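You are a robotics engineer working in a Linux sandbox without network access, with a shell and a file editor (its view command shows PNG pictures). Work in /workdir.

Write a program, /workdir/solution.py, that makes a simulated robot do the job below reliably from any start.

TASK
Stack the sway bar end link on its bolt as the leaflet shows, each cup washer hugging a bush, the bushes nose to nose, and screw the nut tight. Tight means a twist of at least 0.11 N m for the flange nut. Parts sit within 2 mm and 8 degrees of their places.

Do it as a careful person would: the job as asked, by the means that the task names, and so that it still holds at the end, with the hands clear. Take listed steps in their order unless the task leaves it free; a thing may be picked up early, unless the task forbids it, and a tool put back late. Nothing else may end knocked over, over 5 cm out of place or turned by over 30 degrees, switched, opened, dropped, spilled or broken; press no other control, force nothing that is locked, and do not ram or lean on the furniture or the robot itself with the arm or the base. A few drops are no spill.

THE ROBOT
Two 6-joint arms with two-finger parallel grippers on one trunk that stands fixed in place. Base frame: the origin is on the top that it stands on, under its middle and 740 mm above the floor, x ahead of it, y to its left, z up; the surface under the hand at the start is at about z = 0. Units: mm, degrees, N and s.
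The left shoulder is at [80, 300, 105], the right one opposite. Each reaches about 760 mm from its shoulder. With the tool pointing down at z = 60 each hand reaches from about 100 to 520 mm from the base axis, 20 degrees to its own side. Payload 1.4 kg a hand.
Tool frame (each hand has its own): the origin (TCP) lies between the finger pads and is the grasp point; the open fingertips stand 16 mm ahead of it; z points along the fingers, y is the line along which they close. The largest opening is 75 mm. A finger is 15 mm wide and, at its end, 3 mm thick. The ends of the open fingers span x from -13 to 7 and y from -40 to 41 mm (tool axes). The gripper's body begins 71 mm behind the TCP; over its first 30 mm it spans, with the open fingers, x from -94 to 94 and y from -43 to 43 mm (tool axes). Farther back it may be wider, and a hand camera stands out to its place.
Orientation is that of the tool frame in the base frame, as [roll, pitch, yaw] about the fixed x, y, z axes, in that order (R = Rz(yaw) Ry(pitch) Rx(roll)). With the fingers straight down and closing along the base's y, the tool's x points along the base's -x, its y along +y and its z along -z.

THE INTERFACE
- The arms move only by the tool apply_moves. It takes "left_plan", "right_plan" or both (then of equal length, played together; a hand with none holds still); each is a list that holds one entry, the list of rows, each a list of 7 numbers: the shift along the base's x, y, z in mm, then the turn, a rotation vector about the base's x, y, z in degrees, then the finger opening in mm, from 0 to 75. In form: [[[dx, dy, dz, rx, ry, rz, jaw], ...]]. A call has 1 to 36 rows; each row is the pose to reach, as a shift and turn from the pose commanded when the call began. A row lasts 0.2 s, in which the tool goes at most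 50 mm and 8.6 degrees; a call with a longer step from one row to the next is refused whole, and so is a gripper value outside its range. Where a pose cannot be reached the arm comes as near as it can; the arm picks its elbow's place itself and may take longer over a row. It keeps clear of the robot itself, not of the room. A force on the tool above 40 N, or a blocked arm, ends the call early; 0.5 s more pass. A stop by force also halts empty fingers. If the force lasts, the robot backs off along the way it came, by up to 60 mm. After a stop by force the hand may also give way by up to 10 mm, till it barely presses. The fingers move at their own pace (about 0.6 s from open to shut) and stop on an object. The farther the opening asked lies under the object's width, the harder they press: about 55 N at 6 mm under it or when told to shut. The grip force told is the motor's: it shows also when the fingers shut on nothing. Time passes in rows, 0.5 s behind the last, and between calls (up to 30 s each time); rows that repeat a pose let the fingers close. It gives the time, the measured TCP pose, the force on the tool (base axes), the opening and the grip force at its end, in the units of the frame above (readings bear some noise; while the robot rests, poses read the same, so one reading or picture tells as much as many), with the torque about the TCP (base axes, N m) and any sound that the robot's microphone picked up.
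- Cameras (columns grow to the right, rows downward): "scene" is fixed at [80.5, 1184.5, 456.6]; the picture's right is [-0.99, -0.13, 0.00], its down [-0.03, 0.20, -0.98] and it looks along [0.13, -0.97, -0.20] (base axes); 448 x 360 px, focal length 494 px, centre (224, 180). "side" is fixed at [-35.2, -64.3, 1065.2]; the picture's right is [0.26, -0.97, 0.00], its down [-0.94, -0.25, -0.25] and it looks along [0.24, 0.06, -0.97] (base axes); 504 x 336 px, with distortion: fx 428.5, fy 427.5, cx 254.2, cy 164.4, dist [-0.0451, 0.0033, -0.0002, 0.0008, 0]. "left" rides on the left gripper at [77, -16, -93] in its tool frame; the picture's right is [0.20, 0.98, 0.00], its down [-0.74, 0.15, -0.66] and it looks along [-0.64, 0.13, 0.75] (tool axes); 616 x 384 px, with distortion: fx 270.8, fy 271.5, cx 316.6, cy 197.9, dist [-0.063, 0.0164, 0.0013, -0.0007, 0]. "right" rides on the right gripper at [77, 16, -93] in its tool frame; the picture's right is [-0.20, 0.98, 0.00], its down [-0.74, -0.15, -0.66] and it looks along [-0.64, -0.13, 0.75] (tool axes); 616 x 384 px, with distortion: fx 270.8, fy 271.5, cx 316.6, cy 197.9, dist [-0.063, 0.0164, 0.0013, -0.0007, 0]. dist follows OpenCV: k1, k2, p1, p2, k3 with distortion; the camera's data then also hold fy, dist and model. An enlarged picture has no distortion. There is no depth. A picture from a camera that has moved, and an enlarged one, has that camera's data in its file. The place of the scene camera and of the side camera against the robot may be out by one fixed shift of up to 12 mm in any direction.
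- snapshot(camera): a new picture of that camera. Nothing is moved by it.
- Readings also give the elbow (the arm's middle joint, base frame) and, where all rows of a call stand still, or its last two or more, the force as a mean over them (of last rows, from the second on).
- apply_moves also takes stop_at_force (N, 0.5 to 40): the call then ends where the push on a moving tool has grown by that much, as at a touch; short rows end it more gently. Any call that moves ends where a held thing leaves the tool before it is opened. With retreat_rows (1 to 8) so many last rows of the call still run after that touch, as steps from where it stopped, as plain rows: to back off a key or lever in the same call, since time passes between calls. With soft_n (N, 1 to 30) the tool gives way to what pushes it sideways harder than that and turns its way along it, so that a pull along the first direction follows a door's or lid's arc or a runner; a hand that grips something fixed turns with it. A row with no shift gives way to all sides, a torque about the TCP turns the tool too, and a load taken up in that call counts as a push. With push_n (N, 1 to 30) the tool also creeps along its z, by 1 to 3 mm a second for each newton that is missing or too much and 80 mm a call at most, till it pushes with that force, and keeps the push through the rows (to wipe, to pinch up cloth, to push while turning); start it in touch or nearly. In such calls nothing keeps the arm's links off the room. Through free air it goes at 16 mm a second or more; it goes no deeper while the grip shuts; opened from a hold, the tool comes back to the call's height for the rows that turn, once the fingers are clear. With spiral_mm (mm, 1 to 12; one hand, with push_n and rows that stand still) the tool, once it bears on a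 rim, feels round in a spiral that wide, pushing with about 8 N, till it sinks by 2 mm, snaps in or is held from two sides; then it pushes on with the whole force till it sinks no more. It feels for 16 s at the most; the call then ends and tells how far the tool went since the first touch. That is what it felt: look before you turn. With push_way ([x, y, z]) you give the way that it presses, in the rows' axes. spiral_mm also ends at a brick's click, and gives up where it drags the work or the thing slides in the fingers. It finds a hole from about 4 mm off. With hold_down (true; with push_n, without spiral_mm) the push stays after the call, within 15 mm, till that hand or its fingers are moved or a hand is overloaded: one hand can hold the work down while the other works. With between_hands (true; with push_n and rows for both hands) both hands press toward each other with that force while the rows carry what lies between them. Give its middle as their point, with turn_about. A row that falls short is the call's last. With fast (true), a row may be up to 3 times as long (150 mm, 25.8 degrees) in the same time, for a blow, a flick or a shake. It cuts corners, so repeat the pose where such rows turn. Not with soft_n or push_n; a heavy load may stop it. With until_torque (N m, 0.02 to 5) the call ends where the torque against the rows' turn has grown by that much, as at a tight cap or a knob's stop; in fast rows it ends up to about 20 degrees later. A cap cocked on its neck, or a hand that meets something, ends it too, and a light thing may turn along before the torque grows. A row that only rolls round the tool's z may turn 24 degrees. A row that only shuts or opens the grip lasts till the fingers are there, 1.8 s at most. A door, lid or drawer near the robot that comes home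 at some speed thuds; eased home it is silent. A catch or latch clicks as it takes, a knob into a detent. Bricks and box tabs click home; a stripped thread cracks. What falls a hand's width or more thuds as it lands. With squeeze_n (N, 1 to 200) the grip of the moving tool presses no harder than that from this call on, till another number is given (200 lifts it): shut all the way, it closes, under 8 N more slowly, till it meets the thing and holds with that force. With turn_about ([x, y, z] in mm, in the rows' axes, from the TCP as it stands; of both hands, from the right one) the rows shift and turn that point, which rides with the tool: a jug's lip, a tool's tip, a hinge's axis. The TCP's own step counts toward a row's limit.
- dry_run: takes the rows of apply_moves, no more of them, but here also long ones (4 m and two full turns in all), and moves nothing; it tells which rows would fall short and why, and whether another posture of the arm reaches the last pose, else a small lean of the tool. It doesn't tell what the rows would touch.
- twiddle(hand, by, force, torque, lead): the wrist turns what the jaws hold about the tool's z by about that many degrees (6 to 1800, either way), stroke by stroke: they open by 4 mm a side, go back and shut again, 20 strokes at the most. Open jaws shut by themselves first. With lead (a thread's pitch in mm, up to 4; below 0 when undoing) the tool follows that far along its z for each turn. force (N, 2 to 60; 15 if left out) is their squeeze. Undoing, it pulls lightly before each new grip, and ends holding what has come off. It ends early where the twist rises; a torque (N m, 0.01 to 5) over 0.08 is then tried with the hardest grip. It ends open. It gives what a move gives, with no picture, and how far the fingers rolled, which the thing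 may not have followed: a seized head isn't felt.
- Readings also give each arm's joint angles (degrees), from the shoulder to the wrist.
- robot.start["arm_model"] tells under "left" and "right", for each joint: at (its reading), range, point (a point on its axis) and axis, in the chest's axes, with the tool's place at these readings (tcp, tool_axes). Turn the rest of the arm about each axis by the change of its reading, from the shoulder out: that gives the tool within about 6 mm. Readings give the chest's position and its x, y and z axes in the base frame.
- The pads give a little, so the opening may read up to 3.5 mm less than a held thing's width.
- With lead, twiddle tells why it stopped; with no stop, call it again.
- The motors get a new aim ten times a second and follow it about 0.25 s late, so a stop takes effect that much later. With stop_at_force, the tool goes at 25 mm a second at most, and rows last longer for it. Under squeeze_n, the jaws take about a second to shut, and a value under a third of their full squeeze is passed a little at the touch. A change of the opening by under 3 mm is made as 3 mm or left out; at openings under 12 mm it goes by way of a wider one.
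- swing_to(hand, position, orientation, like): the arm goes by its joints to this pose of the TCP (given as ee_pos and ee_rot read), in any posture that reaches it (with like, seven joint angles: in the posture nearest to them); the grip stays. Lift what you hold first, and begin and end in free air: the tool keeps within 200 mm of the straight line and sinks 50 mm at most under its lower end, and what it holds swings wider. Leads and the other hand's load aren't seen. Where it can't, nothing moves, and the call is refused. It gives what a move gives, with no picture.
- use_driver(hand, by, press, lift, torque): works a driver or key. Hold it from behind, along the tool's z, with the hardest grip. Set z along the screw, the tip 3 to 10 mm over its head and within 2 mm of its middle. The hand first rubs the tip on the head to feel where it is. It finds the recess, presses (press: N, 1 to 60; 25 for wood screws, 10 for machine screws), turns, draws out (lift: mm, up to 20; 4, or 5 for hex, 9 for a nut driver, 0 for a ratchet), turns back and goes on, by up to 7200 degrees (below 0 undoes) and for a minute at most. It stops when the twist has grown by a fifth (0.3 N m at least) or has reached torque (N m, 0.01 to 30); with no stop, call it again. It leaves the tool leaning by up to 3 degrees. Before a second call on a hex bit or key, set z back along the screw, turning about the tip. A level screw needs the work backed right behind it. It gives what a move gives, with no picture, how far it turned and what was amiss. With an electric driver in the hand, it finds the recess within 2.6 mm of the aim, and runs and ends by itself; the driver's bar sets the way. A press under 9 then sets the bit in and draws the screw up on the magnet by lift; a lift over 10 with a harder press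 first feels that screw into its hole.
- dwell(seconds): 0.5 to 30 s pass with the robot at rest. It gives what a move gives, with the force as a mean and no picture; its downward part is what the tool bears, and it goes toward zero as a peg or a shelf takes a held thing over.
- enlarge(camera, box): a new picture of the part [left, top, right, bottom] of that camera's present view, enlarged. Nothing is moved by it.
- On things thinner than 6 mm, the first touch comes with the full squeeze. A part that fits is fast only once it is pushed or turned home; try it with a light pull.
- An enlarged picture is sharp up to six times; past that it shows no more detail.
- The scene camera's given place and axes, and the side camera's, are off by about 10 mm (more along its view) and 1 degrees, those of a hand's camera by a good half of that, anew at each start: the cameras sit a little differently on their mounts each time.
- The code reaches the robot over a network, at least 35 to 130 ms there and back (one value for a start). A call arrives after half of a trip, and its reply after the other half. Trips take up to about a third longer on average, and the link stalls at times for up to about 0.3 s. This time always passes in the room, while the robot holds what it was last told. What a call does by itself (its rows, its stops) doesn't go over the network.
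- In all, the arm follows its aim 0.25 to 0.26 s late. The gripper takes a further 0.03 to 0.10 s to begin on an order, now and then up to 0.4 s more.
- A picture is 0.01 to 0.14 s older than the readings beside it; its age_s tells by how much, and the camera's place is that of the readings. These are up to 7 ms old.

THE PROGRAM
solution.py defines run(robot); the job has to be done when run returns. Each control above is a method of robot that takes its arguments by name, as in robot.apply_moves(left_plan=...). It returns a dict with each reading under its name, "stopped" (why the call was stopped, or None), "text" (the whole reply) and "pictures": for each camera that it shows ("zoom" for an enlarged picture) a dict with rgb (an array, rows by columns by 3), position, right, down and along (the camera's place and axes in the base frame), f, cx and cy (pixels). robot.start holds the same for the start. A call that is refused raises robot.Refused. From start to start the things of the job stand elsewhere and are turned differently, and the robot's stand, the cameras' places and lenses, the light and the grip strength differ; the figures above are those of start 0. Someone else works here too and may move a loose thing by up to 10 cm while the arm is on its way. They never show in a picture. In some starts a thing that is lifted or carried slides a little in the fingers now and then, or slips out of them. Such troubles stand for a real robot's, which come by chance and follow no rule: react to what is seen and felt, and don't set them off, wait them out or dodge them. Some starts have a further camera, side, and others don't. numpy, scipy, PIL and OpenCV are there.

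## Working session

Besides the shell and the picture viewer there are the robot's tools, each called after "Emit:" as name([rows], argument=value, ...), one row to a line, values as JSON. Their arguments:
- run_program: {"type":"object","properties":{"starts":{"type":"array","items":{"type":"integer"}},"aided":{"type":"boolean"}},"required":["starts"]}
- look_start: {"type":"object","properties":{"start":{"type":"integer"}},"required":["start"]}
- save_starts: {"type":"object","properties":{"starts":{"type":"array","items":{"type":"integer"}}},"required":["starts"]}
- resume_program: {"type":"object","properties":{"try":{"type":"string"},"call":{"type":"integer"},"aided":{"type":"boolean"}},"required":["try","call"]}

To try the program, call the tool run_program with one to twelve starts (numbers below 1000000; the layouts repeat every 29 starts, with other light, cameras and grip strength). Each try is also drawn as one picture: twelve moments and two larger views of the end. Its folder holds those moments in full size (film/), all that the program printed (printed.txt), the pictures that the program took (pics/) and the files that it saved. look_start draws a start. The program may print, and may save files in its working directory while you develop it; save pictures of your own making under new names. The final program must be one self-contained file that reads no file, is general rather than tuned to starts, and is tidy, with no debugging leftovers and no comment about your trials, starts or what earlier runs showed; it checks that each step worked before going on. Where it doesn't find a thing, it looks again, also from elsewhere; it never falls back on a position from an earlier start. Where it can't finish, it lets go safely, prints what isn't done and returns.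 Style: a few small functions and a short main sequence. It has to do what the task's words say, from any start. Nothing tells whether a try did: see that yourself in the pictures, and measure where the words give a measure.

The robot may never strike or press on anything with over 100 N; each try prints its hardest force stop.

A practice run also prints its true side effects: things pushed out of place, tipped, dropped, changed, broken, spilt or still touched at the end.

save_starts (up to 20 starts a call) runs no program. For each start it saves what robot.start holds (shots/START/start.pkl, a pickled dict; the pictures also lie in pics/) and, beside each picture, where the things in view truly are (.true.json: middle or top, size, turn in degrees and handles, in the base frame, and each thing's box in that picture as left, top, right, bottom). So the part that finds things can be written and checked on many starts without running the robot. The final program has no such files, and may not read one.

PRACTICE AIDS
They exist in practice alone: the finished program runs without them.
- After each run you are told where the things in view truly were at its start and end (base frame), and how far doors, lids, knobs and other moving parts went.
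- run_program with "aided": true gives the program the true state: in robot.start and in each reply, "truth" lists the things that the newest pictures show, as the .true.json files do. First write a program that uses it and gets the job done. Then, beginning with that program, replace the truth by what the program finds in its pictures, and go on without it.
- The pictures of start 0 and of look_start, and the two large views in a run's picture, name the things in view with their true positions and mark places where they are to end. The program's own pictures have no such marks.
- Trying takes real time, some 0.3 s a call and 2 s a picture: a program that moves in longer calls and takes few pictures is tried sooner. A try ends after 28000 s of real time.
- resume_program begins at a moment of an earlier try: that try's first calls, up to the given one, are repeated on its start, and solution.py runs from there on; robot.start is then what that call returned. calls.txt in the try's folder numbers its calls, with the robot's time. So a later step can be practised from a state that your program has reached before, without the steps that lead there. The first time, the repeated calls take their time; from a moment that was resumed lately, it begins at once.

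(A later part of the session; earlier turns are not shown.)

```bash
cd /workdir; cat src/a_arm.py
```

```text
"""Stack the sway bar end link on its bolt and screw the flange nut tight.

Lengths are in mm and angles in degrees, in the robot's base frame.
"""
import copy

import cv2
import numpy as np
from scipy import linalg, ndimage
from scipy.spatial import distance
from scipy.spatial.transform import Rotation

norm = np.linalg.norm
UP = np.array([0, 0, 1.])
OPEN = 75.


class Trouble(Exception):
    """A step did not work."""


# ---------------------------------------------------------------- geometry

def unit(v):
    v = np.asarray(v, float)
    return v / np.maximum(norm(v, axis=-1, keepdims=True), 1e-9)


def turn(v):
    """Rotation matrices of rotation vectors."""
    v = np.asarray(v, float)
    return Rotation.from_rotvec(v.reshape(-1, 3), degrees=True).as_matrix().reshape(v.shape + (3,))


def turn_of(R):
    """Rotation vectors of rotation matrices."""
    return Rotation.from_matrix(R.reshape(-1, 3, 3)).as_rotvec(degrees=True).reshape(R.shape[:-1])


def apply(R, v):
    return (R @ np.asarray(v, float)[..., None])[..., 0]


def inverse(R):
    return np.swapaxes(R, -1, -2)


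def swing(a, b):
    """The shortest rotation that takes the direction a to the direction b."""
    axis = np.cross(a, b)
    if norm(axis) < 1e-6:
        axis = np.cross(a, np.eye(3)[np.argmin(np.abs(a))])
    return turn(unit(axis) * angle(a, b))


def angle(a, b):
    return np.degrees(np.arccos(np.clip((unit(a) * unit(b)).sum(-1), -1, 1)))


# ---------------------------------------------------------------- the arms

JOINTS = [0, 1, 3, 4, 5, 6]
HOME = np.array([5, -25, 95, 80, 90, 0.])
FRICTION = np.array([.3, -.8, .6, .6, .6, .5])
DRAG = np.array([.3, .45, .65, .65, .5, .4])
BACKLASH = np.array([.18, .04, 0, 0, .06, 0])

# How an arm differs from its model: joint zeros, sag, the camera's shift and turn, the foot's shift and turn.
USUAL_ERROR = np.array([0, .2, .3, 0, 0, 0, 0, -.4, -.1, -.3, -1.2, 0] + [0] * 10 + [-.6, 0])
ERROR_SPREAD = np.array([.6, .6, .8, 2, 2, 3, .01, .3, .5, .3, .6, .4] + [6] * 3 + [.4] * 3 + [10, 4, 4, .25, .45, .1])

# The hand as balls: a finger's as (x, z, radius), the others as (x, y, z, radius), in the tool's axes.
FINGER = np.array([(x, z, radius) for z, radius, across in (
    (14.5, 1.5, (-4, 0, 4.5)), (6, 2.7, (-10, -3, 3.5)), (-4, 4, (-18, -8, 2)), (-15, 5.5, (-28, -14, 1)),
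    (-29, 7, (-43, -22, -1)), (-48, 11, (-86, -60, -32, -5))) for x in across])
WRIST = np.array([(x, y, -75, 26) for x in (-80, -48, -16) for y in (-25, 25)] + [
    (-44, 0, -122, 42), (-48, 0, -165, 44), (-80, 0, -166, 38), (-44, 0, -203, 42), (-44, 0, -240, 46),
    (72, 0, -112, 38), (25, 0, -120, 28)], float)


class Chain:
    """An arm's kinematics, for any number of postures at once."""

    def __init__(self, start, side):
        model = start['arm_model'][side]
        self.zero = np.array(model['at'])[JOINTS]
        self.limits = np.array(model['range'])[JOINTS].T + np.outer([1, -1], [3, 3, 3, 2, 8, 4])
        self.points = np.array(model['point'])[JOINTS] + start['chest position']
        self.axes = unit(np.array(model['axis'])[JOINTS])
        self.tcp = np.array(model['tcp']) + start['chest position']
        self.tool = turn(turn_of(np.array(model['tool_axes']).T))

    def corrected(self, error):
        new, foot, tilt = copy.copy(self), self.points[0], turn(error[21:24])
        new.zero = self.zero - error[:6]
        new.points, new.tcp = [(p - foot) @ tilt.T + foot + error[18:21] for p in (self.points, self.tcp)]
        new.axes, new.tool = self.axes @ tilt.T, tilt @ self.tool
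        return new

    def links(self, q):
        """The tool's place and turn, and each joint's axis and point."""
        turns = turn((q - self.zero)[..., None] * self.axes)
        R, shift, axes, points = np.eye(3), np.zeros(3), [], []
        for j, point in enumerate(self.points):
            shift = apply(R, point - turns[..., j, :, :] @ point) + shift
            R = R @ turns[..., j, :, :]
            axes.append(R @ self.axes[j])
            points.append(R @ point + shift)
        return R @ self.tcp + shift, R @ self.tool, np.stack(axes, -2), np.stack(points, -2)

    def pose(self, q):
        return self.links(q)[:2]

    def loads(self, q):
        """The weight that each joint bears, about 1 at its most."""
        p, R, axes, points = self.links(q)
        lever = (p + R @ [-30, 0, -120])[..., None, :] - points
        lever[..., :3, :] += points[..., 2:4, :].mean(-2, keepdims=True) - points[..., :3, :]
        lever[..., 1, :] += .7 * (points[..., 2, :] - points[..., 1, :])
        return np.cross(axes, lever)[..., 2] / [300, 600, 400, 100, 100, 100]

    def solve(self, p, R, q=None):
        """The postures for tool poses, and whether each is within the arm's reach."""
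        if q is None:
            wrist = p + R @ [-44, 0, -166] - self.points[0]
            q = np.zeros(p.shape[:-1] + (6,)) + [0, 20, 80, 45, 90, 0]
            q[..., 0] = np.degrees(np.arctan2(wrist[..., 1], wrist[..., 0])) * self.axes[0, 2]
        q = np.zeros(p.shape[:-1] + (6,)) + q
        for _ in range(25):
            at, turned, axes, points = self.links(q)
            miss = np.concatenate([p - at, 3 * turn_of(R @ inverse(turned))], -1)
            if np.abs(miss).max() < .01:
                break
            J = np.concatenate([np.radians(np.cross(axes, at[..., None, :] - points)), 3 * axes], -1)
            step = np.linalg.solve(J @ inverse(J) + .01 * np.eye(6), J @ miss[..., None])[..., 0]
            q = q + step / np.maximum(1, np.abs(step).max(-1, keepdims=True) / 35)
        q = (q + 180) % 360 - 180
        return q, (norm(miss, axis=-1) < .2) & (self.slack(q) > 0)

    def slack(self, q):
        return np.minimum(q - self.limits[0], self.limits[1] - q).min(-1)


class Arm:
    """Moves one arm and takes its pictures. Postures and poses are the true ones, not the motors'."""

    def __init__(self, robot, side):
        self.robot, self.side, self.jaw = robot, side, OPEN
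        self.model, self.lens = Chain(robot.start, side), robot.start['pictures'][side]
        self.motors, self.lash, self.lead, self.tint, self.held = self.model.zero, np.zeros(6), 0, 0, None
        self.read(robot.start)
        self.aim = p, R = self.model.pose(self.motors)
        view = View(self.lens)
        self.mount = (view.eye - p) @ R, R.T @ view.R
        self.correct(USUAL_ERROR)
        self.goal = self.q

    def correct(self, error):
        self.error, self.chain = error, self.model.corrected(error)
        self.camera = self.mount[0] + error[12:15], turn(error[15:18]) @ self.mount[1]

    def sag(self, q):
        return self.error[6:12] * self.model.loads(q)

    @property
    def q(self):
        return self.motors + self.lash + self.sag(self.motors)

    @property
    def pose(self):
        return self.chain.pose(self.q)

    def eye(self, q):
        p, R = self.chain.pose(q)
        return p + R @ self.camera[0], R @ self.camera[1]

    def balls(self, q, jaw=None):
        """Centres and radii of balls that cover the arm: fingers, wrist and, last, five each on its two long links."""
        p, R, _, points = self.chain.links(q)
        (x, z, radius), half = FINGER.T, (self.jaw if jaw is None else jaw) / 2
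        hand = np.vstack([np.c_[x, side * (half + radius), z, radius] for side in (-1, 1)] + [WRIST])
        share = np.linspace(.2, 1, 5)[:, None]
        links = [points[..., j, None, :] * (1 - share) + points[..., j + 1, None, :] * share for j in (2, 1)]
        return np.concatenate([p[..., None, :] + hand[:, :3] @ inverse(R)] + links, -2), np.r_[hand[:, 3], [42] * 10]

    def read(self, reply):
        self.reply, self.width = reply, reply[self.side + '_gripper_width']
        R = Rotation.from_euler('xyz', reply[self.side + '_ee_rot'], degrees=True).as_matrix()
        near = np.array(reply[self.side + '_joint angles'])[JOINTS]
        motors = self.model.solve(np.array(reply[self.side + '_ee_pos']), R, near)[0]
        self.motors, self.lash = motors, np.clip(self.lash + self.motors - motors, -BACKLASH, BACKLASH)

    def plan(self, path):
        """The rows for a path of postures, and the pose that they leave commanded."""
        p, R = self.model.pose(path - self.sag(path - self.sag(path)))
        rows = np.c_[p - self.aim[0], turn_of(R @ self.aim[1].T), np.full(len(p), self.jaw)]
        return {self.side + '_plan': [rows.tolist()]}, (p[-1], R[-1])

    def reaches(self, path):
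        return 'every row is in reach' in self.robot.dry_run(**self.plan(path)[0])['text']

    def play(self, path, jaw=None, **options):
        """Go through the postures, one a row. False if the arm was stopped on the way."""
        self.jaw = self.jaw if jaw is None else float(np.clip(jaw, 0, OPEN))
        for piece in np.array_split(np.array(path), (len(path) + 35) // 36):
            rows, self.aim = self.plan(piece + self.lead)
            self.read(self.robot.apply_moves(**rows, **options))
            self.goal = piece[-1]
            if self.reply['stopped'] or np.abs(self.q - self.goal).max() > 4:
                note('stopped', self.side, self.reply['stopped'], self.q, self.goal)  # D
                self.aim, self.goal, self.lead = self.model.pose(self.motors), self.q, 0
                return False
        return True

    def glide(self, q, jaw=None):
        """Straight in the joints to a posture, easing in and out."""
        share, self.lead = np.linspace(0, 1, 100), 0
        p, R = self.chain.pose(self.goal + (q - self.goal) * share[:, None])
        rows = np.maximum(norm(np.diff(p, axis=0), axis=1) / 36, norm(turn_of(R[1:] @ inverse(R[:-1])), axis=1) / 7.5)
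        rows = np.r_[0, np.cumsum(rows + 1e-9)]
        steps = np.r_[.5, np.ones(int(rows[-1])), .6, .3, 0, 0, 0]
        share = np.interp(np.cumsum(steps) / steps.sum() * rows[-1], rows, share)
        return self.play(self.goal + (q - self.goal) * share[:, None], jaw)

    def line(self, p, R, step=2.5, **options):
        """Straight to a tool pose, leading each joint by its friction."""
        start, (p0, R0) = self.goal, self.chain.pose(self.goal)
        spin = turn_of(R @ R0.T)
        share = np.linspace(0, 1, int(max(norm(p - p0) / step, norm(spin) / 5)) + 2)[1:, None]
        path = self.chain.solve(p0 + share * (p - p0), turn(share * spin) @ R0, start)[0]
        self.lead = DRAG * np.clip((path[-1] - start) / .4, -1, 1)
        return self.play(np.vstack([path, path[-1:]]), **options)

    def settle(self, p, R):
        """To a near tool pose, shaking the joints ever less so that friction leaves them just there."""
        q, self.lead = self.chain.solve(p, R, self.goal)[0], 0
        shake = FRICTION * (np.linspace(2.5, .5, 16) * (-1) ** (np.arange(16) // 2))[:, None]
        if self.play(np.vstack([q + shake, [q] * 2])):
            (p, R), (at, turned), self.lash = self.aim, self.model.pose(self.motors), np.zeros(6)
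            self.aim = p + .6 * (at - p), turn(.6 * turn_of(turned @ R.T)) @ R

    def grip(self, jaw, **options):
        return self.play([self.goal] * 2, jaw, **options)

    def picture(self, point=None, span=100):
        """The hand camera's whole view, or an enlarged one about span wide around the point."""
        if point is None:
            picture = self.robot.snapshot(camera=self.side)['pictures'][self.side]
        else:
            eye, R = self.eye(self.q)
            x, lens = (point - eye) @ R, self.lens
            K = np.array([[lens['f'], 0, lens['cx']], [0, lens['fy'], lens['cy']], [0, 0, 1.]])
            middle = cv2.projectPoints(x[None], np.zeros(3), np.zeros(3), K, np.array(lens['dist']))[0].ravel()
            size = np.array(lens['rgb'].shape[1::-1])
            half = size / 2 * np.clip(span * lens['f'] / x[2] / size[0], 1 / 6, .8)
            middle = np.clip(middle, half, size - half)
            box = np.round(np.r_[middle - half, middle + half]).astype(int).tolist()
            picture = self.robot.enlarge(camera=self.side, box=box)['pictures']['zoom']
        view = View(picture)
        R = view.R @ self.mount[1].T
        self.motors = self.model.solve(view.eye - R @ self.mount[0], R, self.motors)[0]
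        view.arm, view.motors = self, self.motors + self.lash
        view.eye, view.R = self.eye(self.q)
        view.colours -= self.tint
        return view
```

```bash
cd /workdir; cat src/b_view.py src/c_fit.py
```

```text
# ---------------------------------------------------------------- pictures

class View:
    """A picture without distortion, and where it was taken from."""

    def __init__(self, picture):
        self.K = np.array([[picture['f'], 0, picture['cx'] - .5],
                           [0, picture.get('fy', picture['f']), picture['cy'] - .5], [0, 0, 1]])
        self.rgb = np.ascontiguousarray(picture['rgb'])
        if 'dist' in picture:
            self.rgb = cv2.undistort(self.rgb, self.K, np.array(picture['dist'], float))
        self.size = np.array(self.rgb.shape[1::-1])
        self.eye = np.array(picture['position'], float)
        self.R = turn(turn_of(np.array([picture['right'], picture['down'], picture['along']]).T))
        r, g, b = np.log(cv2.GaussianBlur(self.rgb.astype(np.float32), (0, 0), 1) + 20).transpose(2, 0, 1)
        self.colours = np.dstack([(r + g + b) / 3, 1.5 * (r - g), .7 * ((r + g) / 2 - b)])

    def project(self, points):
        x = (points - self.eye) @ self.R @ self.K.T
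        return x[..., :2] / np.maximum(x[..., 2:], 1)

    def ray(self, pixels):
        return unit(np.concatenate([pixels, np.ones_like(pixels[..., :1])], -1) @ np.linalg.inv(self.K).T @ self.R.T)

    def scale(self, point):
        """Pixels a millimetre."""
        return self.K[0, 0] / max((point - self.eye) @ self.R[:, 2], 50)

    def inside(self, pixels):
        return ((pixels > 4) & (pixels < self.size - 5)).all(-1)


def sample(image, pixels):
    grid = pixels.astype(np.float32).reshape(len(pixels), -1, 2)
    values = cv2.remap(image, grid, None, cv2.INTER_LINEAR, borderMode=cv2.BORDER_REPLICATE)
    return values.reshape(pixels.shape[:-1] + image.shape[2:])


# ---------------------------------------------------------------- the parts' shapes, and fitting them to pictures

class Shape:
    """A ring-shaped part, from its section as (radius, height) points; the hexed points form a hexagon."""

    def __init__(self, section, hexed=(), sides=48):
        self.section = section = np.array(section, float)
        self.radius, self.half = section.max(0)
        around = np.arange(sides) * 2 * np.pi / sides
        r = np.repeat(section[:, :1], sides, 1)
        r[list(hexed)] /= np.cos((around + np.pi / 6) % (np.pi / 3) - np.pi / 6)
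        corner = np.stack([r * np.cos(around), r * np.sin(around), np.repeat(section[:, 1:], sides, 1)], -1)
        beside, above = np.roll(corner, -1, 1), np.roll(corner, -1, 0)
        face = unit(np.cross(np.roll(beside, -1, 0) - corner, above - beside))
        edges = np.concatenate([np.stack([corner, beside, face, np.roll(face, 1, 0)], 2),
                                np.stack([corner, above, face, np.roll(face, 1, 1)], 2)]).reshape(-1, 4, 3)
        pieces = np.maximum(1, np.round(norm(edges[:, 1] - edges[:, 0], axis=1) / 1.5)).astype(int)
        share = np.concatenate([(np.arange(n) + .5) / n for n in pieces])[:, None]
        edges = np.repeat(edges, pieces, 0)
        self.points = edges[:, 0] * (1 - share) + edges[:, 1] * share
        self.steps = (edges[:, 1] - edges[:, 0]) / np.repeat(pieces, pieces)[:, None]
        self.faces = edges[:, 2:]
        self.sharp = angle(edges[:, 2], edges[:, 3]) > 28
        solid = cv2.fillPoly(np.zeros((600, 200), np.uint8), [np.round(section * 10 + [0, 300]).astype(np.int32)], 1)
        self.solid = cv2.erode(solid, np.ones((3, 3)))

    def outline(self, view, centre, R):
        """Points on the edges that the view shows, their pixels, and the edges' steps in pixels."""
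        sight = unit((view.eye - centre) @ R - self.points)
        front = np.einsum('nkj,nj->nk', self.faces, sight) > 0
        i = np.flatnonzero((front[:, 0] != front[:, 1]) | self.sharp & front[:, 0])
        way = self.points[i, None] + sight[i, None] * np.arange(.7, 30, .9)[:, None]
        rows = np.clip(way[..., 2] * 10 + 300.5, 0, 599).astype(int)
        i = i[~self.solid[rows, np.minimum(np.hypot(way[..., 0], way[..., 1]) * 10 + .5, 199).astype(int)].any(1)]
        points = centre + self.points[i] @ R.T
        pixels = view.project(points)
        return points, pixels, view.project(points + self.steps[i] @ R.T) - pixels

    def depth(self, R):
        """How far the part reaches below its centre."""
        return -(self.points @ R[2]).min()


# Height runs toward a washer's cup, a bush's nose and the nut's hexagon.
WASHER = Shape([(6, -3), (13.05, -3), (16.65, 3), (14.85, 3), (12.7, -.4), (6, -.4)])
BUSH = Shape([(5.15, -8.3), (6.4, -9.5), (11.4, -9.5), (13.35, -5.3), (13.85, 0), (14, 5.3), (13.05, 6.6),
              (8.1, 6.6), (7.85, 9.5), (6.4, 9.5), (5.15, 8.2)])
TUBE = Shape([(5.45, -21.6), (6.3, -22.5), (8.05, -22.5), (8.05, 22.5), (6.3, 22.5), (5.45, 21.6)])
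NUT = Shape([(5.15, -5.4), (5.7, -6), (11.1, -6), (11.1, -4.5), (8.5, -3.1), (8.5, 5.45), (7.95, 6), (5.7, 6),
             (5.15, 5.45)], hexed=(4, 5, 6))
KINDS = {'washer': WASHER, 'blue bush': BUSH, 'yellow bush': BUSH, 'tube': TUBE, 'nut': NUT}
METAL = ('tube', 'nut')
COARSE, FINE = (1.4, 1., .8, .6, .5, .4, .3, .3, .3), (.6, .4, .3, .3)


def edge_field(view):
    """At half size: how clear an edge each pixel lies on, and its doubled direction."""
    if not hasattr(view, 'field'):
        colours = cv2.resize(view.colours, None, fx=.5, fy=.5, interpolation=cv2.INTER_AREA)
        x, y = cv2.Sobel(colours, -1, 1, 0, scale=.25), cv2.Sobel(colours, -1, 0, 1, scale=.25)
        power = (x * x + y * y).sum(2)
        view.grain = max(.02, 1.8 * np.sqrt(np.median(power)))
        field = np.dstack([(x * x - y * y).sum(2), 2 * (x * y).sum(2)]) / (power + 2 * view.grain ** 2)[..., None]
        view.field = cv2.GaussianBlur(field.astype(np.float32), (0, 0), 1)
    return view.field


def slide(view, shape, centre, R, span):
    """Shift the shape across the view, by up to span, to where its outline matches best."""
    _, pixels, steps = shape.outline(view, centre, R)
    length, (x, y) = norm(steps, axis=1) / view.scale(centre), unit(steps).T
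    cells = np.round(pixels / 2 - .25).astype(int)
    low, size, span = cells.min(0), np.ptp(cells, axis=0) + 1, int(span * view.scale(centre) / 2)
    if size.max() > 500:
        return 0, centre, R
    stamp = np.zeros((size[1], size[0], 2), np.float32)
    np.add.at(stamp, tuple((cells - low).T[::-1]), length[:, None] * np.c_[y * y - x * x, -2 * x * y])
    field = cv2.warpAffine(edge_field(view), np.c_[np.eye(2), span - low], tuple(size + 2 * span))
    _, match, _, at = cv2.minMaxLoc(cv2.matchTemplate(field, stamp, cv2.TM_CCORR))
    ray = view.ray(view.project(centre) + 2 * (np.array(at) - span))
    return match / np.sqrt(length.sum()), view.eye + ray * norm(centre - view.eye), R


def nearest_edges(view, pixels, across, reach):
    """How far across the outline the picture's edges lie, and how clear they are (0 to 1)."""
    edge_field(view)
    offsets = np.arange(-np.ceil(reach * 2) - 2, np.ceil(reach * 2) + 2.1, .5)
    along = (across[:, ::-1] * [1, -1])[:, None, None] * np.linspace(-3, 3, 4)[:, None]
    colours = sample(view.colours, (pixels[:, None] + offsets[:, None] * across[:, None])[:, :, None] + along).mean(2)
    rise, offsets = norm(colours[:, 4:] - colours[:, :-4], axis=2), offsets[2:-2]
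    peaks = (rise[:, 1:-1] >= rise[:, 2:]) & (rise[:, 1:-1] > rise[:, :-2])
    k, i = (peaks * np.sqrt(rise[:, 1:-1]) * np.exp(-.5 * (offsets[1:-1] / reach) ** 2)).argmax(1), np.arange(len(rise))
    before, top, after = rise[i, k], rise[i, k + 1], rise[i, k + 2]
    fine = .25 * np.clip((before - after) / np.minimum(before - 2 * top + after, -1e-6), -1, 1)
    return offsets[k + 1] + fine, peaks[i, k] * top ** 2 / (top ** 2 + view.grain ** 2)


def refine(view, shape, centre, R, reaches=COARSE, stiff=(0, .03), hidden=None):
    """Pull the shape onto the picture's edges; stiff holds back its distance and its turn.

    Returns a score, the share of its outline that was found, and its pose.
    """
    start, start_R, scale, ray = centre, R, view.scale(centre), unit(centre - view.eye)
    spring = np.diag(np.repeat([.1, stiff[1]], 3) ** 2)
    spring[:3, :3] += np.outer(ray, ray) * stiff[0] ** 2
    for reach in np.maximum(1.2, np.array(reaches) * scale):
        points, pixels, steps = shape.outline(view, centre, R)
        shown = view.inside(pixels)
        if hidden:
            shown &= sight_gap(view.eye, points, *hidden) > 0
        if shown.sum() < 25:
            return -np.inf, 0, centre, R
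        points, pixels, steps = points[shown], pixels[shown], steps[shown]
        across, length = unit(steps[:, ::-1] * [1, -1]), norm(steps, axis=1) / scale
        offsets, clear = nearest_edges(view, pixels, across, reach)
        axes = np.broadcast_to(np.eye(3)[:, None], (3, len(points), 3))
        moves = np.concatenate([axes, np.radians(np.cross(axes, points - centre))])
        J = ((view.project(points + .01 * moves) - pixels) * across).sum(2) * 100 / scale
        weighted = J * length * clear / (1 + (2 * offsets / reach) ** 2)
        step = np.linalg.solve(weighted @ J.T + spring,
                               weighted @ offsets / scale + spring @ np.r_[start - centre, turn_of(start_R @ R.T)])
        centre, R = centre + step[:3], turn(step[3:]) @ R
    found = length * clear * np.exp(-1.1 * (offsets / reach) ** 2)
    shares = linalg.eigvalsh(across.T * found @ across, across.T * length @ across + np.eye(2))
    share = np.sqrt(abs(shares.prod()))
    return (share - .3) * length.sum(), share, centre, R


def sight_gap(eye, points, balls, radii):
    """By how much the lines of sight from the eye to the points miss the balls."""
    ray, balls = (points - eye)[..., None, :], balls - eye[..., None, :]
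    share = np.clip((balls * ray).sum(-1) / (ray * ray).sum(-1), 0, 1)
    return (norm(balls - share[..., None] * ray, axis=-1) - radii).min(-1)


def climb(view, shape, best):
    """Tip a slid shape this way and that while it matches better."""
    for size in (10, 5):
        for _ in range(3):
            tips = np.vstack([np.eye(3), -np.eye(3)]) if shape is NUT else [[1, 0, 0], [0, 1, 0], [-1, 0, 0], [0, -1, 0]]
            better = max((slide(view, shape, best[1], best[2] @ tip, 3) for tip in turn(size * np.array(tips))), key=first)
            if better[0] <= best[0]:
                break
            best = better
    return best


def first(items):
    return items[0]


def attitudes(shape):
    """The ways in which a part may stand, lean or lie."""
    rings = {WASHER: ((20, 5), (160, 5)), BUSH: ((28, 7), (86, 16), (152, 7)), TUBE: ((90, 24), (75, 20)),
             NUT: ((22, 6), (42, 9), (75, 12), (105, 12), (150, 7))}[shape]
    return [turn([0, 0, 360 * k / n]) @ turn([0, tilt, 0]) @ turn([0, 0, spin])
            for tilt, n in ((0, 1), (180, 1)) + rings for k in range(n) for spin in ((0, 20, 40) if shape is NUT else (0,))]


def tints(colours):
    """How far colours are past the limits for blue and for golden."""
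    return -colours[..., 2] - .15, colours[..., 2] - .8 * colours[..., 1] - .17


def coloured_as(view, kind, points):
    """The share of the points that have the colour of this kind of part."""
    colours = sample(view.colours, view.project(points))
    blue, golden = tints(colours)
    return np.mean(blue > 0 if kind == 'blue bush' else np.abs(colours[:, 2]) < .15 if kind in METAL else golden > 0)


class Part:
    def __init__(self, kind, centre, R, share=1):
        self.kind, self.shape, self.centre, self.R, self.share = kind, KINDS[kind], centre, R, share

    def gap(self, points):
        radius = self.shape.radius
        return Block(self.centre, self.R, [radius, radius, self.shape.half], radius).gap(points)

    def body(self):
        return self.centre + .9 * self.shape.points[norm(self.shape.points[:, :2], axis=1) > 7.5] @ self.R.T


def recognise(view, spot, kinds, span, support, hidden=None):
    """The part that shows best near the spot, or None. support tells between which heights a part may rest."""
    def rested(centre, R, shape):
        ray, height = centre - view.eye, np.clip(centre[2] - shape.depth(R), *support(centre, shape)) + shape.depth(R)
        return view.eye + ray * (height - view.eye[2]) / ray[2]

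    fits = []
    for kind in kinds:
        shape = KINDS[kind]
        if coloured_as(view, kind, spot + np.mgrid[-span:span:15j, -span:span:15j, 0:1].reshape(3, -1).T) < .04:
            continue
        tries = [slide(view, shape, rested(spot, R, shape), R, span) for R in attitudes(shape)]
        tries.sort(key=lambda fit: -fit[0] * (1.15 if abs(fit[2][2, 2]) > .99 else 1))
        for match, centre, R in tries[:4]:
            if abs(R[2, 2]) < .99:
                match, centre, R = climb(view, shape, (match, centre, R))
            centre, R = refine(view, shape, rested(centre, R, shape), R, hidden=hidden)[2:]
            score, share, centre, R = refine(view, shape, rested(centre, R, shape), R, FINE, (5, .03), hidden)
            part = Part(kind, centre, R, share)
            if share > .45 and coloured_as(view, kind, part.body()) > .55:
                fits.append((score * min(1, span / norm(centre - spot)) ** .5, part))
    return max(fits, key=first)[1] if fits else None
```

```bash
cd /workdir; cat src/d_calib.py src/e_room.py src/f_bench.py
```

```text
# ---------------------------------------------------------------- learning the arms' errors from their pictures

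FINGERTIPS = np.array([[5, -39.3, 16], [5, 39.3, 16]])


def matches(views):
    """Spots that two views both show: the views' numbers and the two lines of sight, in the cameras' axes."""
    sift, marks, found = cv2.SIFT_create(nfeatures=700, contrastThreshold=.02), [], []
    for i, view in enumerate(views):
        keys, looks = sift.detectAndCompute(cv2.cvtColor(view.rgb, cv2.COLOR_RGB2GRAY), None)
        if len(keys) < 15:
            continue
        pixels = np.array([key.pt for key in keys]) - .25
        for j, other_pixels, other_looks in marks:
            alike = cv2.BFMatcher().knnMatch(looks, other_looks, k=2)
            k, m = np.array([(a.queryIdx, a.trainIdx) for a, b in alike if a.distance < .75 * b.distance], int).reshape(-1, 2).T
            a, b = view.ray(pixels[k]), views[j].ray(other_pixels[m])
            good = np.abs((unit(np.cross(views[j].eye - view.eye, a)) * b).sum(1)) < .2
            good &= norm(pixels[k] - other_pixels[m], axis=1) > 3
            if good.sum() < 15:
                continue
            a, b = a[good] @ view.R, b[good] @ views[j].R
            good = cv2.findEssentialMat(a[:, :2] / a[:, 2:], b[:, :2] / b[:, 2:], np.eye(3), cv2.RANSAC, .99, .003, 200)[1]
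            if good is not None and good.sum() >= 13:
                found += [(i, j, a[n], b[n]) for n in np.flatnonzero(good)]
        marks.append((i, pixels, looks))
    if len(found) < 200:
        raise Trouble('the cameras show too little to find their bearings')
    return [np.array(column) for column in zip(*found)]


def fingertips(arm, views):
    """The lines of sight to the open fingers' tips, in the camera's axes."""
    view = copy.copy(views[0])
    view.eye, view.R = arm.mount
    grey = cv2.resize(np.median([v.colours[..., 0] for v in views], 0), None, fx=4, fy=4, interpolation=cv2.INTER_CUBIC)
    pixels, tips = (np.dstack(np.mgrid[:grey.shape[0], :grey.shape[1]][::-1]) - 1.5) / 4, []
    for tip in FINGERTIPS:
        near = norm(pixels - view.project(tip), axis=2) < 55
        dark = pixels[near & (grey < np.log(np.exp(np.percentile(grey[near], [2, 70])).mean()))]
        ahead = dark @ unit(view.project(tip) - view.project(tip - [5, -tip[1] / 12, 10]))
        tips.append(dark[ahead > ahead.max() - .8].mean(0))
    return view.ray(np.array(tips)) @ view.R


def calibrate(arms, views):
    """Correct the arms so that the lines of sight to each spot meet. Returns the spots."""
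    i, j, a, b = matches(views)
    weight = (1 + np.bincount(i * 100 + j)[i * 100 + j] / 30) ** -.5
    own = [[view for view in views if view.arm is arm] for arm in arms]
    tips = [fingertips(arm, its) for arm, its in zip(arms, own)]

    def misses(errors):
        off = []
        for arm, its, rays, error in zip(arms, own, tips, errors.reshape(2, -1)):
            arm.correct(error)
            motors = np.array([view.motors for view in its])
            for view, eye, R in zip(its, *arm.eye(motors + arm.sag(motors))):
                view.eye, view.R = eye, R
            off.append(np.cross(rays @ arm.camera[1].T, FINGERTIPS - arm.camera[0]))
        eyes, Rs = np.array([view.eye for view in views]), np.array([view.R for view in views])
        rays, base = np.array([apply(Rs[i], a), apply(Rs[j], b)]), eyes[j] - eyes[i]
        normals = np.cross(unit(base), rays)
        gap = 271 * (normals[0] * rays[1]).sum(1) / np.sqrt((normals ** 2).sum((0, 2)) + 1e-4)
        return np.r_[gap, np.ravel(off)], eyes[i], base, rays

    usual, spring = np.tile(USUAL_ERROR, 2), np.tile(ERROR_SPREAD, 2) ** -2.
    errors = usual
    for scale in (20, 10, 5, 2, 1, .7, .5, .4, .3, .3):
        miss = misses(errors)[0]
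        J = np.array([misses(errors + step)[0] - miss for step in .01 * np.eye(len(errors))]) * 100
        weighted = J * np.r_[weight, np.full(12, 2)] ** 2 / (scale ** 2 + miss ** 2)
        errors = errors - np.linalg.solve(weighted @ J.T + np.diag(spring), weighted @ miss + spring * (errors - usual))
    miss, eyes, base, rays = misses(errors)
    note('calibrated', len(i), np.median(np.abs(miss)), miss[-12:], '\n', errors.reshape(2, -1))  # D
    normal = np.cross(*rays)
    good = (np.abs(miss[:-12]) < .6) & (norm(normal, axis=1) > .1)
    return (eyes + rays[0] * ((np.cross(base, rays[1]) * normal).sum(1) / (normal ** 2).sum(1))[:, None])[good]


# ---------------------------------------------------------------- what stands on the table

def past(a, b):
    """The distance from a corner's region, given those from its two sides; negative inside."""
    return np.hypot(np.maximum(a, 0), np.maximum(b, 0)) + np.minimum(np.maximum(a, b), 0)


class Block:
    """A box whose upright edges are rounded."""

    def __init__(self, centre, R, half, rounding=0):
        self.centre, self.R, self.half, self.rounding = np.array(centre, float), R, np.array(half, float), rounding

    def gap(self, points):
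        out = np.abs((points - self.centre) @ self.R) - self.half
        return past(past(out[..., 0] + self.rounding, out[..., 1] + self.rounding) - self.rounding, out[..., 2])


def post(foot, radius, top):
    return Block([foot[0], foot[1], 0], np.eye(3), [radius, radius, top], radius)


def find_leaflet(spots):
    """The slab under the sloping plane that most spots lie on."""
    spots = spots[(spots[:, 2] > 40) & (spots[:, 2] < 300) & (norm(spots, axis=1) < 1100)]
    a, b, c = np.random.default_rng(0).choice(spots, (3, 100))
    normals = unit(np.cross(b - a, c - a) + 1e-6)
    spots = spots[max(np.abs(normals @ spots.T - (normals * a).sum(1)[:, None]) < 4, key=np.sum)]
    normal = np.linalg.svd(spots - spots.mean(0), full_matrices=False)[2][2]
    normal *= np.sign(normal[2])
    level = unit(np.cross(UP, normal))
    R = np.c_[level, np.cross(normal, level), normal]
    centre = R @ np.percentile(spots @ R, [.3, 99.7], axis=0).mean(0) - 15 * normal
    return Block(centre + R[:, 1] * (120 - centre[2]) / R[2, 1], R, [225, 165, 18])


GRID = np.dstack(np.mgrid[70:600:2, -680:680:2, 0:1].astype(float)[..., 0])


def table_map(views, height):
    """What most views show on a level plane: three colours, how corner-like and how hole-like each place is."""
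    layers, points = [], GRID + height * UP
    for view in views:
        pixels = view.project(points)
        shown = view.inside(pixels) & (unit(view.eye - points)[..., 2] > .55) & (sample(view.arm.mask, pixels) == 0)
        colours = sample(view.colours, pixels)
        x, y = np.gradient(colours[..., 0])
        xx, xy, yy = [cv2.GaussianBlur(v, (0, 0), 3) for v in (x * x, x * y, y * y)]
        corner = 8 * np.sqrt(np.maximum(xx + yy - np.hypot(xx - yy, 2 * xy), 0))
        soft = cv2.GaussianBlur(colours[..., 0], (0, 0), 1.7)
        xx, xy, yy = [cv2.Sobel(soft, -1, *order, scale=2.5) for order in ((2, 0), (1, 1), (0, 2))]
        layers.append(np.where(shown[..., None], np.dstack([colours, corner, xx + yy - np.hypot(xx - yy, 2 * xy)]), np.nan))
    layers = np.sort(layers, 0)
    count = np.isfinite(layers[..., :1]).sum(0, keepdims=True)
    middle = np.take_along_axis(layers, count // 2, 0) + np.take_along_axis(layers, np.maximum(count - 1, 0) // 2, 0)
    return np.where(count > 1, middle / 2, 0)[0]


def balance(arm, views):
    """Learn where the open fingers hide the view, and the table's colour in this camera."""
    grey = np.percentile([view.colours[..., 0] for view in views], 70, axis=0)
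    arm.mask = cv2.dilate((grey < np.median(grey) - .3).astype(np.uint8), np.ones((9, 9)))
    table = table_map(views, 0)[:170, :, :3]
    arm.tint = np.median(table[table[..., 0] > 0], 0)
    for view in views:
        view.colours -= arm.tint


def find_slab(likeness, size, top):
    """The rectangle of this size that a map of likeness shows best, or None. It is wiped off the map."""
    around, fits = np.dstack(np.mgrid[-116:117:2, -116:117:2, 0:1].astype(float)[..., 0]), []
    for R in turn(np.arange(0, 180, 2.)[:, None] * UP):
        out = (np.abs(around @ R)[..., :2] - np.array(size) / 2).max(2)
        stamp = np.clip(-out, -1, 1) * (out < 8) * np.where(out > -8, 2.5, 1)
        _, match, _, at = cv2.minMaxLoc(cv2.filter2D(likeness, -1, stamp.astype(np.float32)))
        fits.append((match, GRID[at[::-1]], R))
    match, centre, R = max(fits, key=first)
    slab = Block(centre, R, [size[0] / 2, size[1] / 2, top])
    likeness[slab.gap(GRID) < 0] = 0
    return slab if match > size[0] * size[1] / 12 else None


def peaks(cue, least):
    rows, columns = np.nonzero((cue == ndimage.maximum_filter(cue, 11)) & (cue > least))
    order = np.argsort(-cue[rows, columns])
    return list(zip(rows[order], columns[order]))


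# ---------------------------------------------------------------- moving among the things, and finding them

SURVEY = np.array([
    [30, -15, 85, 75, 80, 90], [20, -20, 100, 70, 75, 110], [15, 0, 90, 65, 45, 110], [-15, -25, 100, 82, 75, 110],
    [50, -20, 90, 70, 115, 35], [40, -15, 110, 25, 135, -50], [5, -25, 100, 80, 120, -65], [10, -30, 105, 80, 135, -100],
    [20, -10, 95, 70, 135, -110], [60, -20, 95, 80, 115, -110], [10, 25, 35, 65, 50, -110], [0, -20, 110, 30, 40, -90],
    [-15, -25, 105, 60, 65, -25], [25, -25, 90, 80, 70, -25]], float)
ROAMING = np.array([[-60, -40, 15, -40, 30, -110], [100, 60, 130, 84, 150, 110]], float)
BOLT_HEIGHT = 188.
TABLE = Block([0, 0, -500], np.eye(3), [2000, 2000, 500])


class Bench:
    """The arms and all that is known to stand around them."""

    def __init__(self, robot):
        self.arms = left, right = [Arm(robot, side) for side in ('left', 'right')]
        left.other, right.other = right, left
        self.random = np.random.default_rng(0)
        self.fixed = [TABLE, post([0, 0], 35, 1000)] + [post(arm.chain.points[0], 45, 70) for arm in self.arms]
        self.slabs, self.walls, self.parts, self.stack = [], [], [], []

    def blocks(self):
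        return self.fixed + self.slabs + self.walls + self.parts + self.stack + [self.bolt]

    def gap(self, arm, q, jaw=None, skip=(), others=()):
        """How far the arm keeps from everything in each posture; others are postures of the other arm."""
        balls, radii = arm.balls(q, jaw)
        if arm.held:
            (p, R), shape = arm.chain.pose(q), arm.held.shape
            balls = np.concatenate([(p + R @ arm.held.centre)[..., None, :], balls], -2)
            radii = np.r_[np.hypot(shape.radius, shape.half), radii]
        gaps = np.min([block.gap(balls) for block in self.blocks() if block not in skip], 0)
        for other in others:
            centres, sizes = arm.other.balls(other)
            gaps = np.minimum(gaps, (distance.cdist(balls.reshape(-1, 3), centres) - sizes).min(1).reshape(gaps.shape))
        return (gaps - radii).min(-1)

    def clear(self, arm, a, b, ends):
        """Whether the straight way between two postures is free. Near its ends it may be as tight as they are."""
        path = np.linspace(a, b, int(np.abs(b - a).max() / 3) + 2)
        p = arm.chain.pose(path)[0]
        wanted = np.min([gap + .15 * norm(p - place, axis=1) for place, gap in ends], 0)
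        return (self.gap(arm, path, others=[arm.other.q]) > np.minimum(wanted, 22) - 2).all()

    def travel(self, arm, goal):
        """To a posture, by way of others where something is in the way."""
        start = arm.goal
        ends = [(arm.chain.pose(q)[0], self.gap(arm, q, others=[arm.other.q])) for q in (start, goal)]
        tucked = [np.r_[q[0], -25, 90, (q[3] + 80) / 2, q[4:]] for q in (start, goal)]
        vias = np.vstack([self.random.normal((start + goal) / 2 - [0, spread, spread / 2, 0, 0, 0], spread, (60, 6))
                          for spread in (6, 12, 25)])
        vias = vias[(arm.chain.slack(vias) > 3) & (self.gap(arm, vias, others=[arm.other.q]) > 25)]
        vias = vias[np.argsort((norm(vias - start, axis=1) + norm(vias - goal, axis=1)))]
        for stops in [[]] + [[via] for via in vias[:40]] + [tucked] + [[tucked[0], via] for via in vias[:20]] + [
                [via, tucked[1]] for via in vias[:20]]:
            legs = list(zip([start] + stops, stops + [goal]))
            if all(self.clear(arm, a, b, ends) for a, b in legs):
                if arm.reaches(np.vstack([np.linspace(a, b, 11)[1:] for a, b in legs])):
                    note('travel', arm.side, goal, len(stops), ends[0][1], ends[1][1])  # D
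                    if all(arm.glide(b) for a, b in legs):
                        return
                    raise Trouble(f'the {arm.side} arm was stopped on its way')
                note('out of reach', stops, goal)  # D
        raise Trouble(f'no free way for the {arm.side} arm')

    def choose(self, arm, cost, others=()):
        """A free posture of low cost, and that cost. The present one is preferred."""
        q = np.vstack([self.random.uniform(*ROAMING, (6000, 6)), self.random.normal(arm.goal, 15, (500, 6))])
        for spread in (10, 4, 0):
            q = np.vstack([arm.goal, np.clip(q, *ROAMING)])
            away = np.abs(q - arm.goal).max(1)
            costs = cost(q, False) + away / 100 + .5 * (away > 0)
            best = np.argsort(costs)[:250]
            q = q[best]
            gaps = self.gap(arm, q, others=[arm.other.q, *others])
            costs = cost(q, True) + away[best] / 100 + .5 * (away[best] > 0) + np.maximum(0, 35 - gaps) / 3
            q = q[np.argsort(costs)[:15]]
            if spread:
                q = np.vstack([q, self.random.normal(np.repeat(q, 80, 0), spread)])
        return q[0], costs.min()

    def sight(self, arm, q, point, slopes, thorough, others=()):
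        """How badly the camera would show the point, which is best seen downward within these slopes."""
        eye, R = arm.eye(q)
        ray = point - eye
        x, far = apply(inverse(R), ray), norm(ray, axis=1)
        slope = np.degrees(np.arcsin(-ray[:, 2] / far))
        pixels = x[:, :2] / np.maximum(x[:, 2:], 1) * arm.lens['f'] + [arm.lens['cx'], arm.lens['cy']]
        cost = np.maximum(0, np.abs(slope - np.mean(slopes)) - np.ptp(slopes) / 2) / 6 + np.abs(far - 220) / 130
        cost += np.maximum(0, np.abs(pixels - np.array(arm.mask.shape[::-1]) / 2) - [220, 135]).sum(1) / 25
        cost += 4 * sample(cv2.dilate(arm.mask, np.ones((41, 41))), pixels) + 4 * (far < 160)
        if thorough:
            line = point - unit(ray)[:, None] * np.linspace(28, far, 30).T[..., None]
            gaps = np.min([block.gap(line) for block in self.blocks() if block is not TABLE], (0, 2))
            cost += np.maximum(0, 12 - gaps) / 4
            for other in others:
                cost += np.maximum(0, 12 - sight_gap(eye, point, *arm.other.balls(other))) / 4
        return cost

    def look(self, point, slopes=(42, 62), span=130):
        """An enlarged picture of the point, by the empty hand that can best show it."""
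        choices = [(arm, *self.choose(arm, lambda q, thorough: self.sight(arm, q, point, slopes, thorough, [arm.other.q])))
                   for arm in self.arms if not arm.held]
        arm, q, cost = min(choices, key=lambda choice: choice[2])
        note('look', point, arm.side, cost)  # D
        if np.abs(q - arm.goal).max() > 0:
            self.travel(arm, q)
        return arm.picture(point, span)

    def support(self, centre, shape):
        """The lowest and the highest level on which a part may rest there."""
        gaps = [(slab.gap(centre * [1, 1, 0]), slab.half[2]) for slab in self.slabs]
        top = max([height for gap, height in gaps if gap < 15], default=0)
        if top and shape is WASHER:
            return 0, top + 14
        return top * any(gap < 0 for gap, _ in gaps) - 3, top + 3

    def survey(self):
        """Look all over the table, learn the arms' errors from that, and find the things."""
        for arm in self.arms:
            arm.glide(np.r_[arm.goal[0], -15, 90, 82, arm.goal[4:]], OPEN)
            arm.glide(HOME)
        views = []
        for arm in self.arms:
            views += [arm.picture() for q in SURVEY if arm.glide(q)]
            arm.glide(HOME)
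        self.leaflet = find_leaflet(calibrate(self.arms, views))
        for arm in self.arms:
            arm.goal = arm.chain.solve(*arm.chain.pose(arm.goal), arm.goal)[0]
            balance(arm, [view for view in views if view.arm is arm])
        self.fixed.append(self.leaflet)
        self.map_out(views)

    def map_out(self, views):
        """Find the boards, the bolt's plate and, looking closer at each likely spot, the parts."""
        maps = {height: table_map(views, height) for height in (10, 23, 45, 55)}
        aside = (GRID - self.leaflet.centre) @ self.leaflet.R
        free = ((aside[..., 2] > 28) | (np.abs(aside[..., 0]) > 230)) & (GRID[..., 0] > 104)
        for arm in self.arms:
            free &= norm((GRID - arm.chain.points[0])[..., :2], axis=2) > 85
        if not self.slabs:
            self.plate = find_slab(np.clip(-maps[10][..., 0] / .6, 0, 1) * free, (112, 70), 8)
            if not self.plate:
                raise Trouble("the bolt's plate was not found")
            self.tip = self.plate.centre + BOLT_HEIGHT * UP
            self.bolt = post(self.tip, 6, BOLT_HEIGHT)
            self.fixed.append(Block(self.plate.centre, self.plate.R, [23, 23, 46]))
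        free &= (np.abs(GRID[..., 1] - self.tip[1]) < 560) & (norm(GRID - self.plate.centre, axis=2) > 24)
        wood = np.clip(maps[10][..., 2] / .25, 0, 1) * free
        self.slabs = [slab for slab in (self.plate, find_slab(wood, (180, 116), 12), find_slab(wood, (180, 116), 12)) if slab]
        colour = cv2.GaussianBlur(np.clip(np.maximum(*tints(maps[23])) * 10, 0, 1), (0, 0), 4.5) * free
        coloured = [GRID[at] + 20 * UP for at in peaks(colour, .15)]
        metal = np.array([maps[10][..., 3], maps[23][..., 3], maps[45][..., 4], maps[55][..., 4]])
        screws = np.array([[44, 23, 0], [44, -23, 0], [-44, 23, 0], [-44, -23, 0]]) @ self.plate.R.T + self.plate.centre
        for spot, radius in [(spot, 22) for spot in coloured] + [(screw, 12) for screw in screws]:
            free &= norm((GRID - spot)[..., :2], axis=2) > radius
        metal = [GRID[at] + [8, 18, 23, 35][metal[:, at[0], at[1]].argmax()] * UP for at in peaks(metal.max(0) * free, .3)]
        ys = [spot[1] for spot in coloured + metal[:2]]
        self.walls = [Block([0, side * (1000 + max(450, max(side * y for y in ys) + 170)), 0], np.eye(3), [2000, 1000, 2000])
                      for side in (-1, 1)]
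        note('map', self.tip, [b.centre for b in self.slabs], len(coloured), len(metal))  # D
        self.parts = []
        for spots, kinds in ((coloured[:12], ('washer', 'blue bush', 'yellow bush')), (metal[:20], METAL)):
            for spot in spots:
                wanted = [kind for kind in kinds if self.lacks(kind)]
                if wanted and all(part.gap(spot) > 3 for part in self.parts):
                    view = self.look(spot)
                    part = recognise(view, spot, wanted, 26 if kinds is METAL else 14, self.support)
                    keep('find', view, part, spot=spot)  # D
                    if part and all(other.gap(part.centre) > 5 for other in self.parts + [self.leaflet]):
                        self.parts.append(part)

    def lacks(self, kind):
        known = [part for part in self.parts + self.stack if part.kind == kind and part.share > .6]
        return len(known) < sum(kind == wanted for wanted, _ in ORDER)
```

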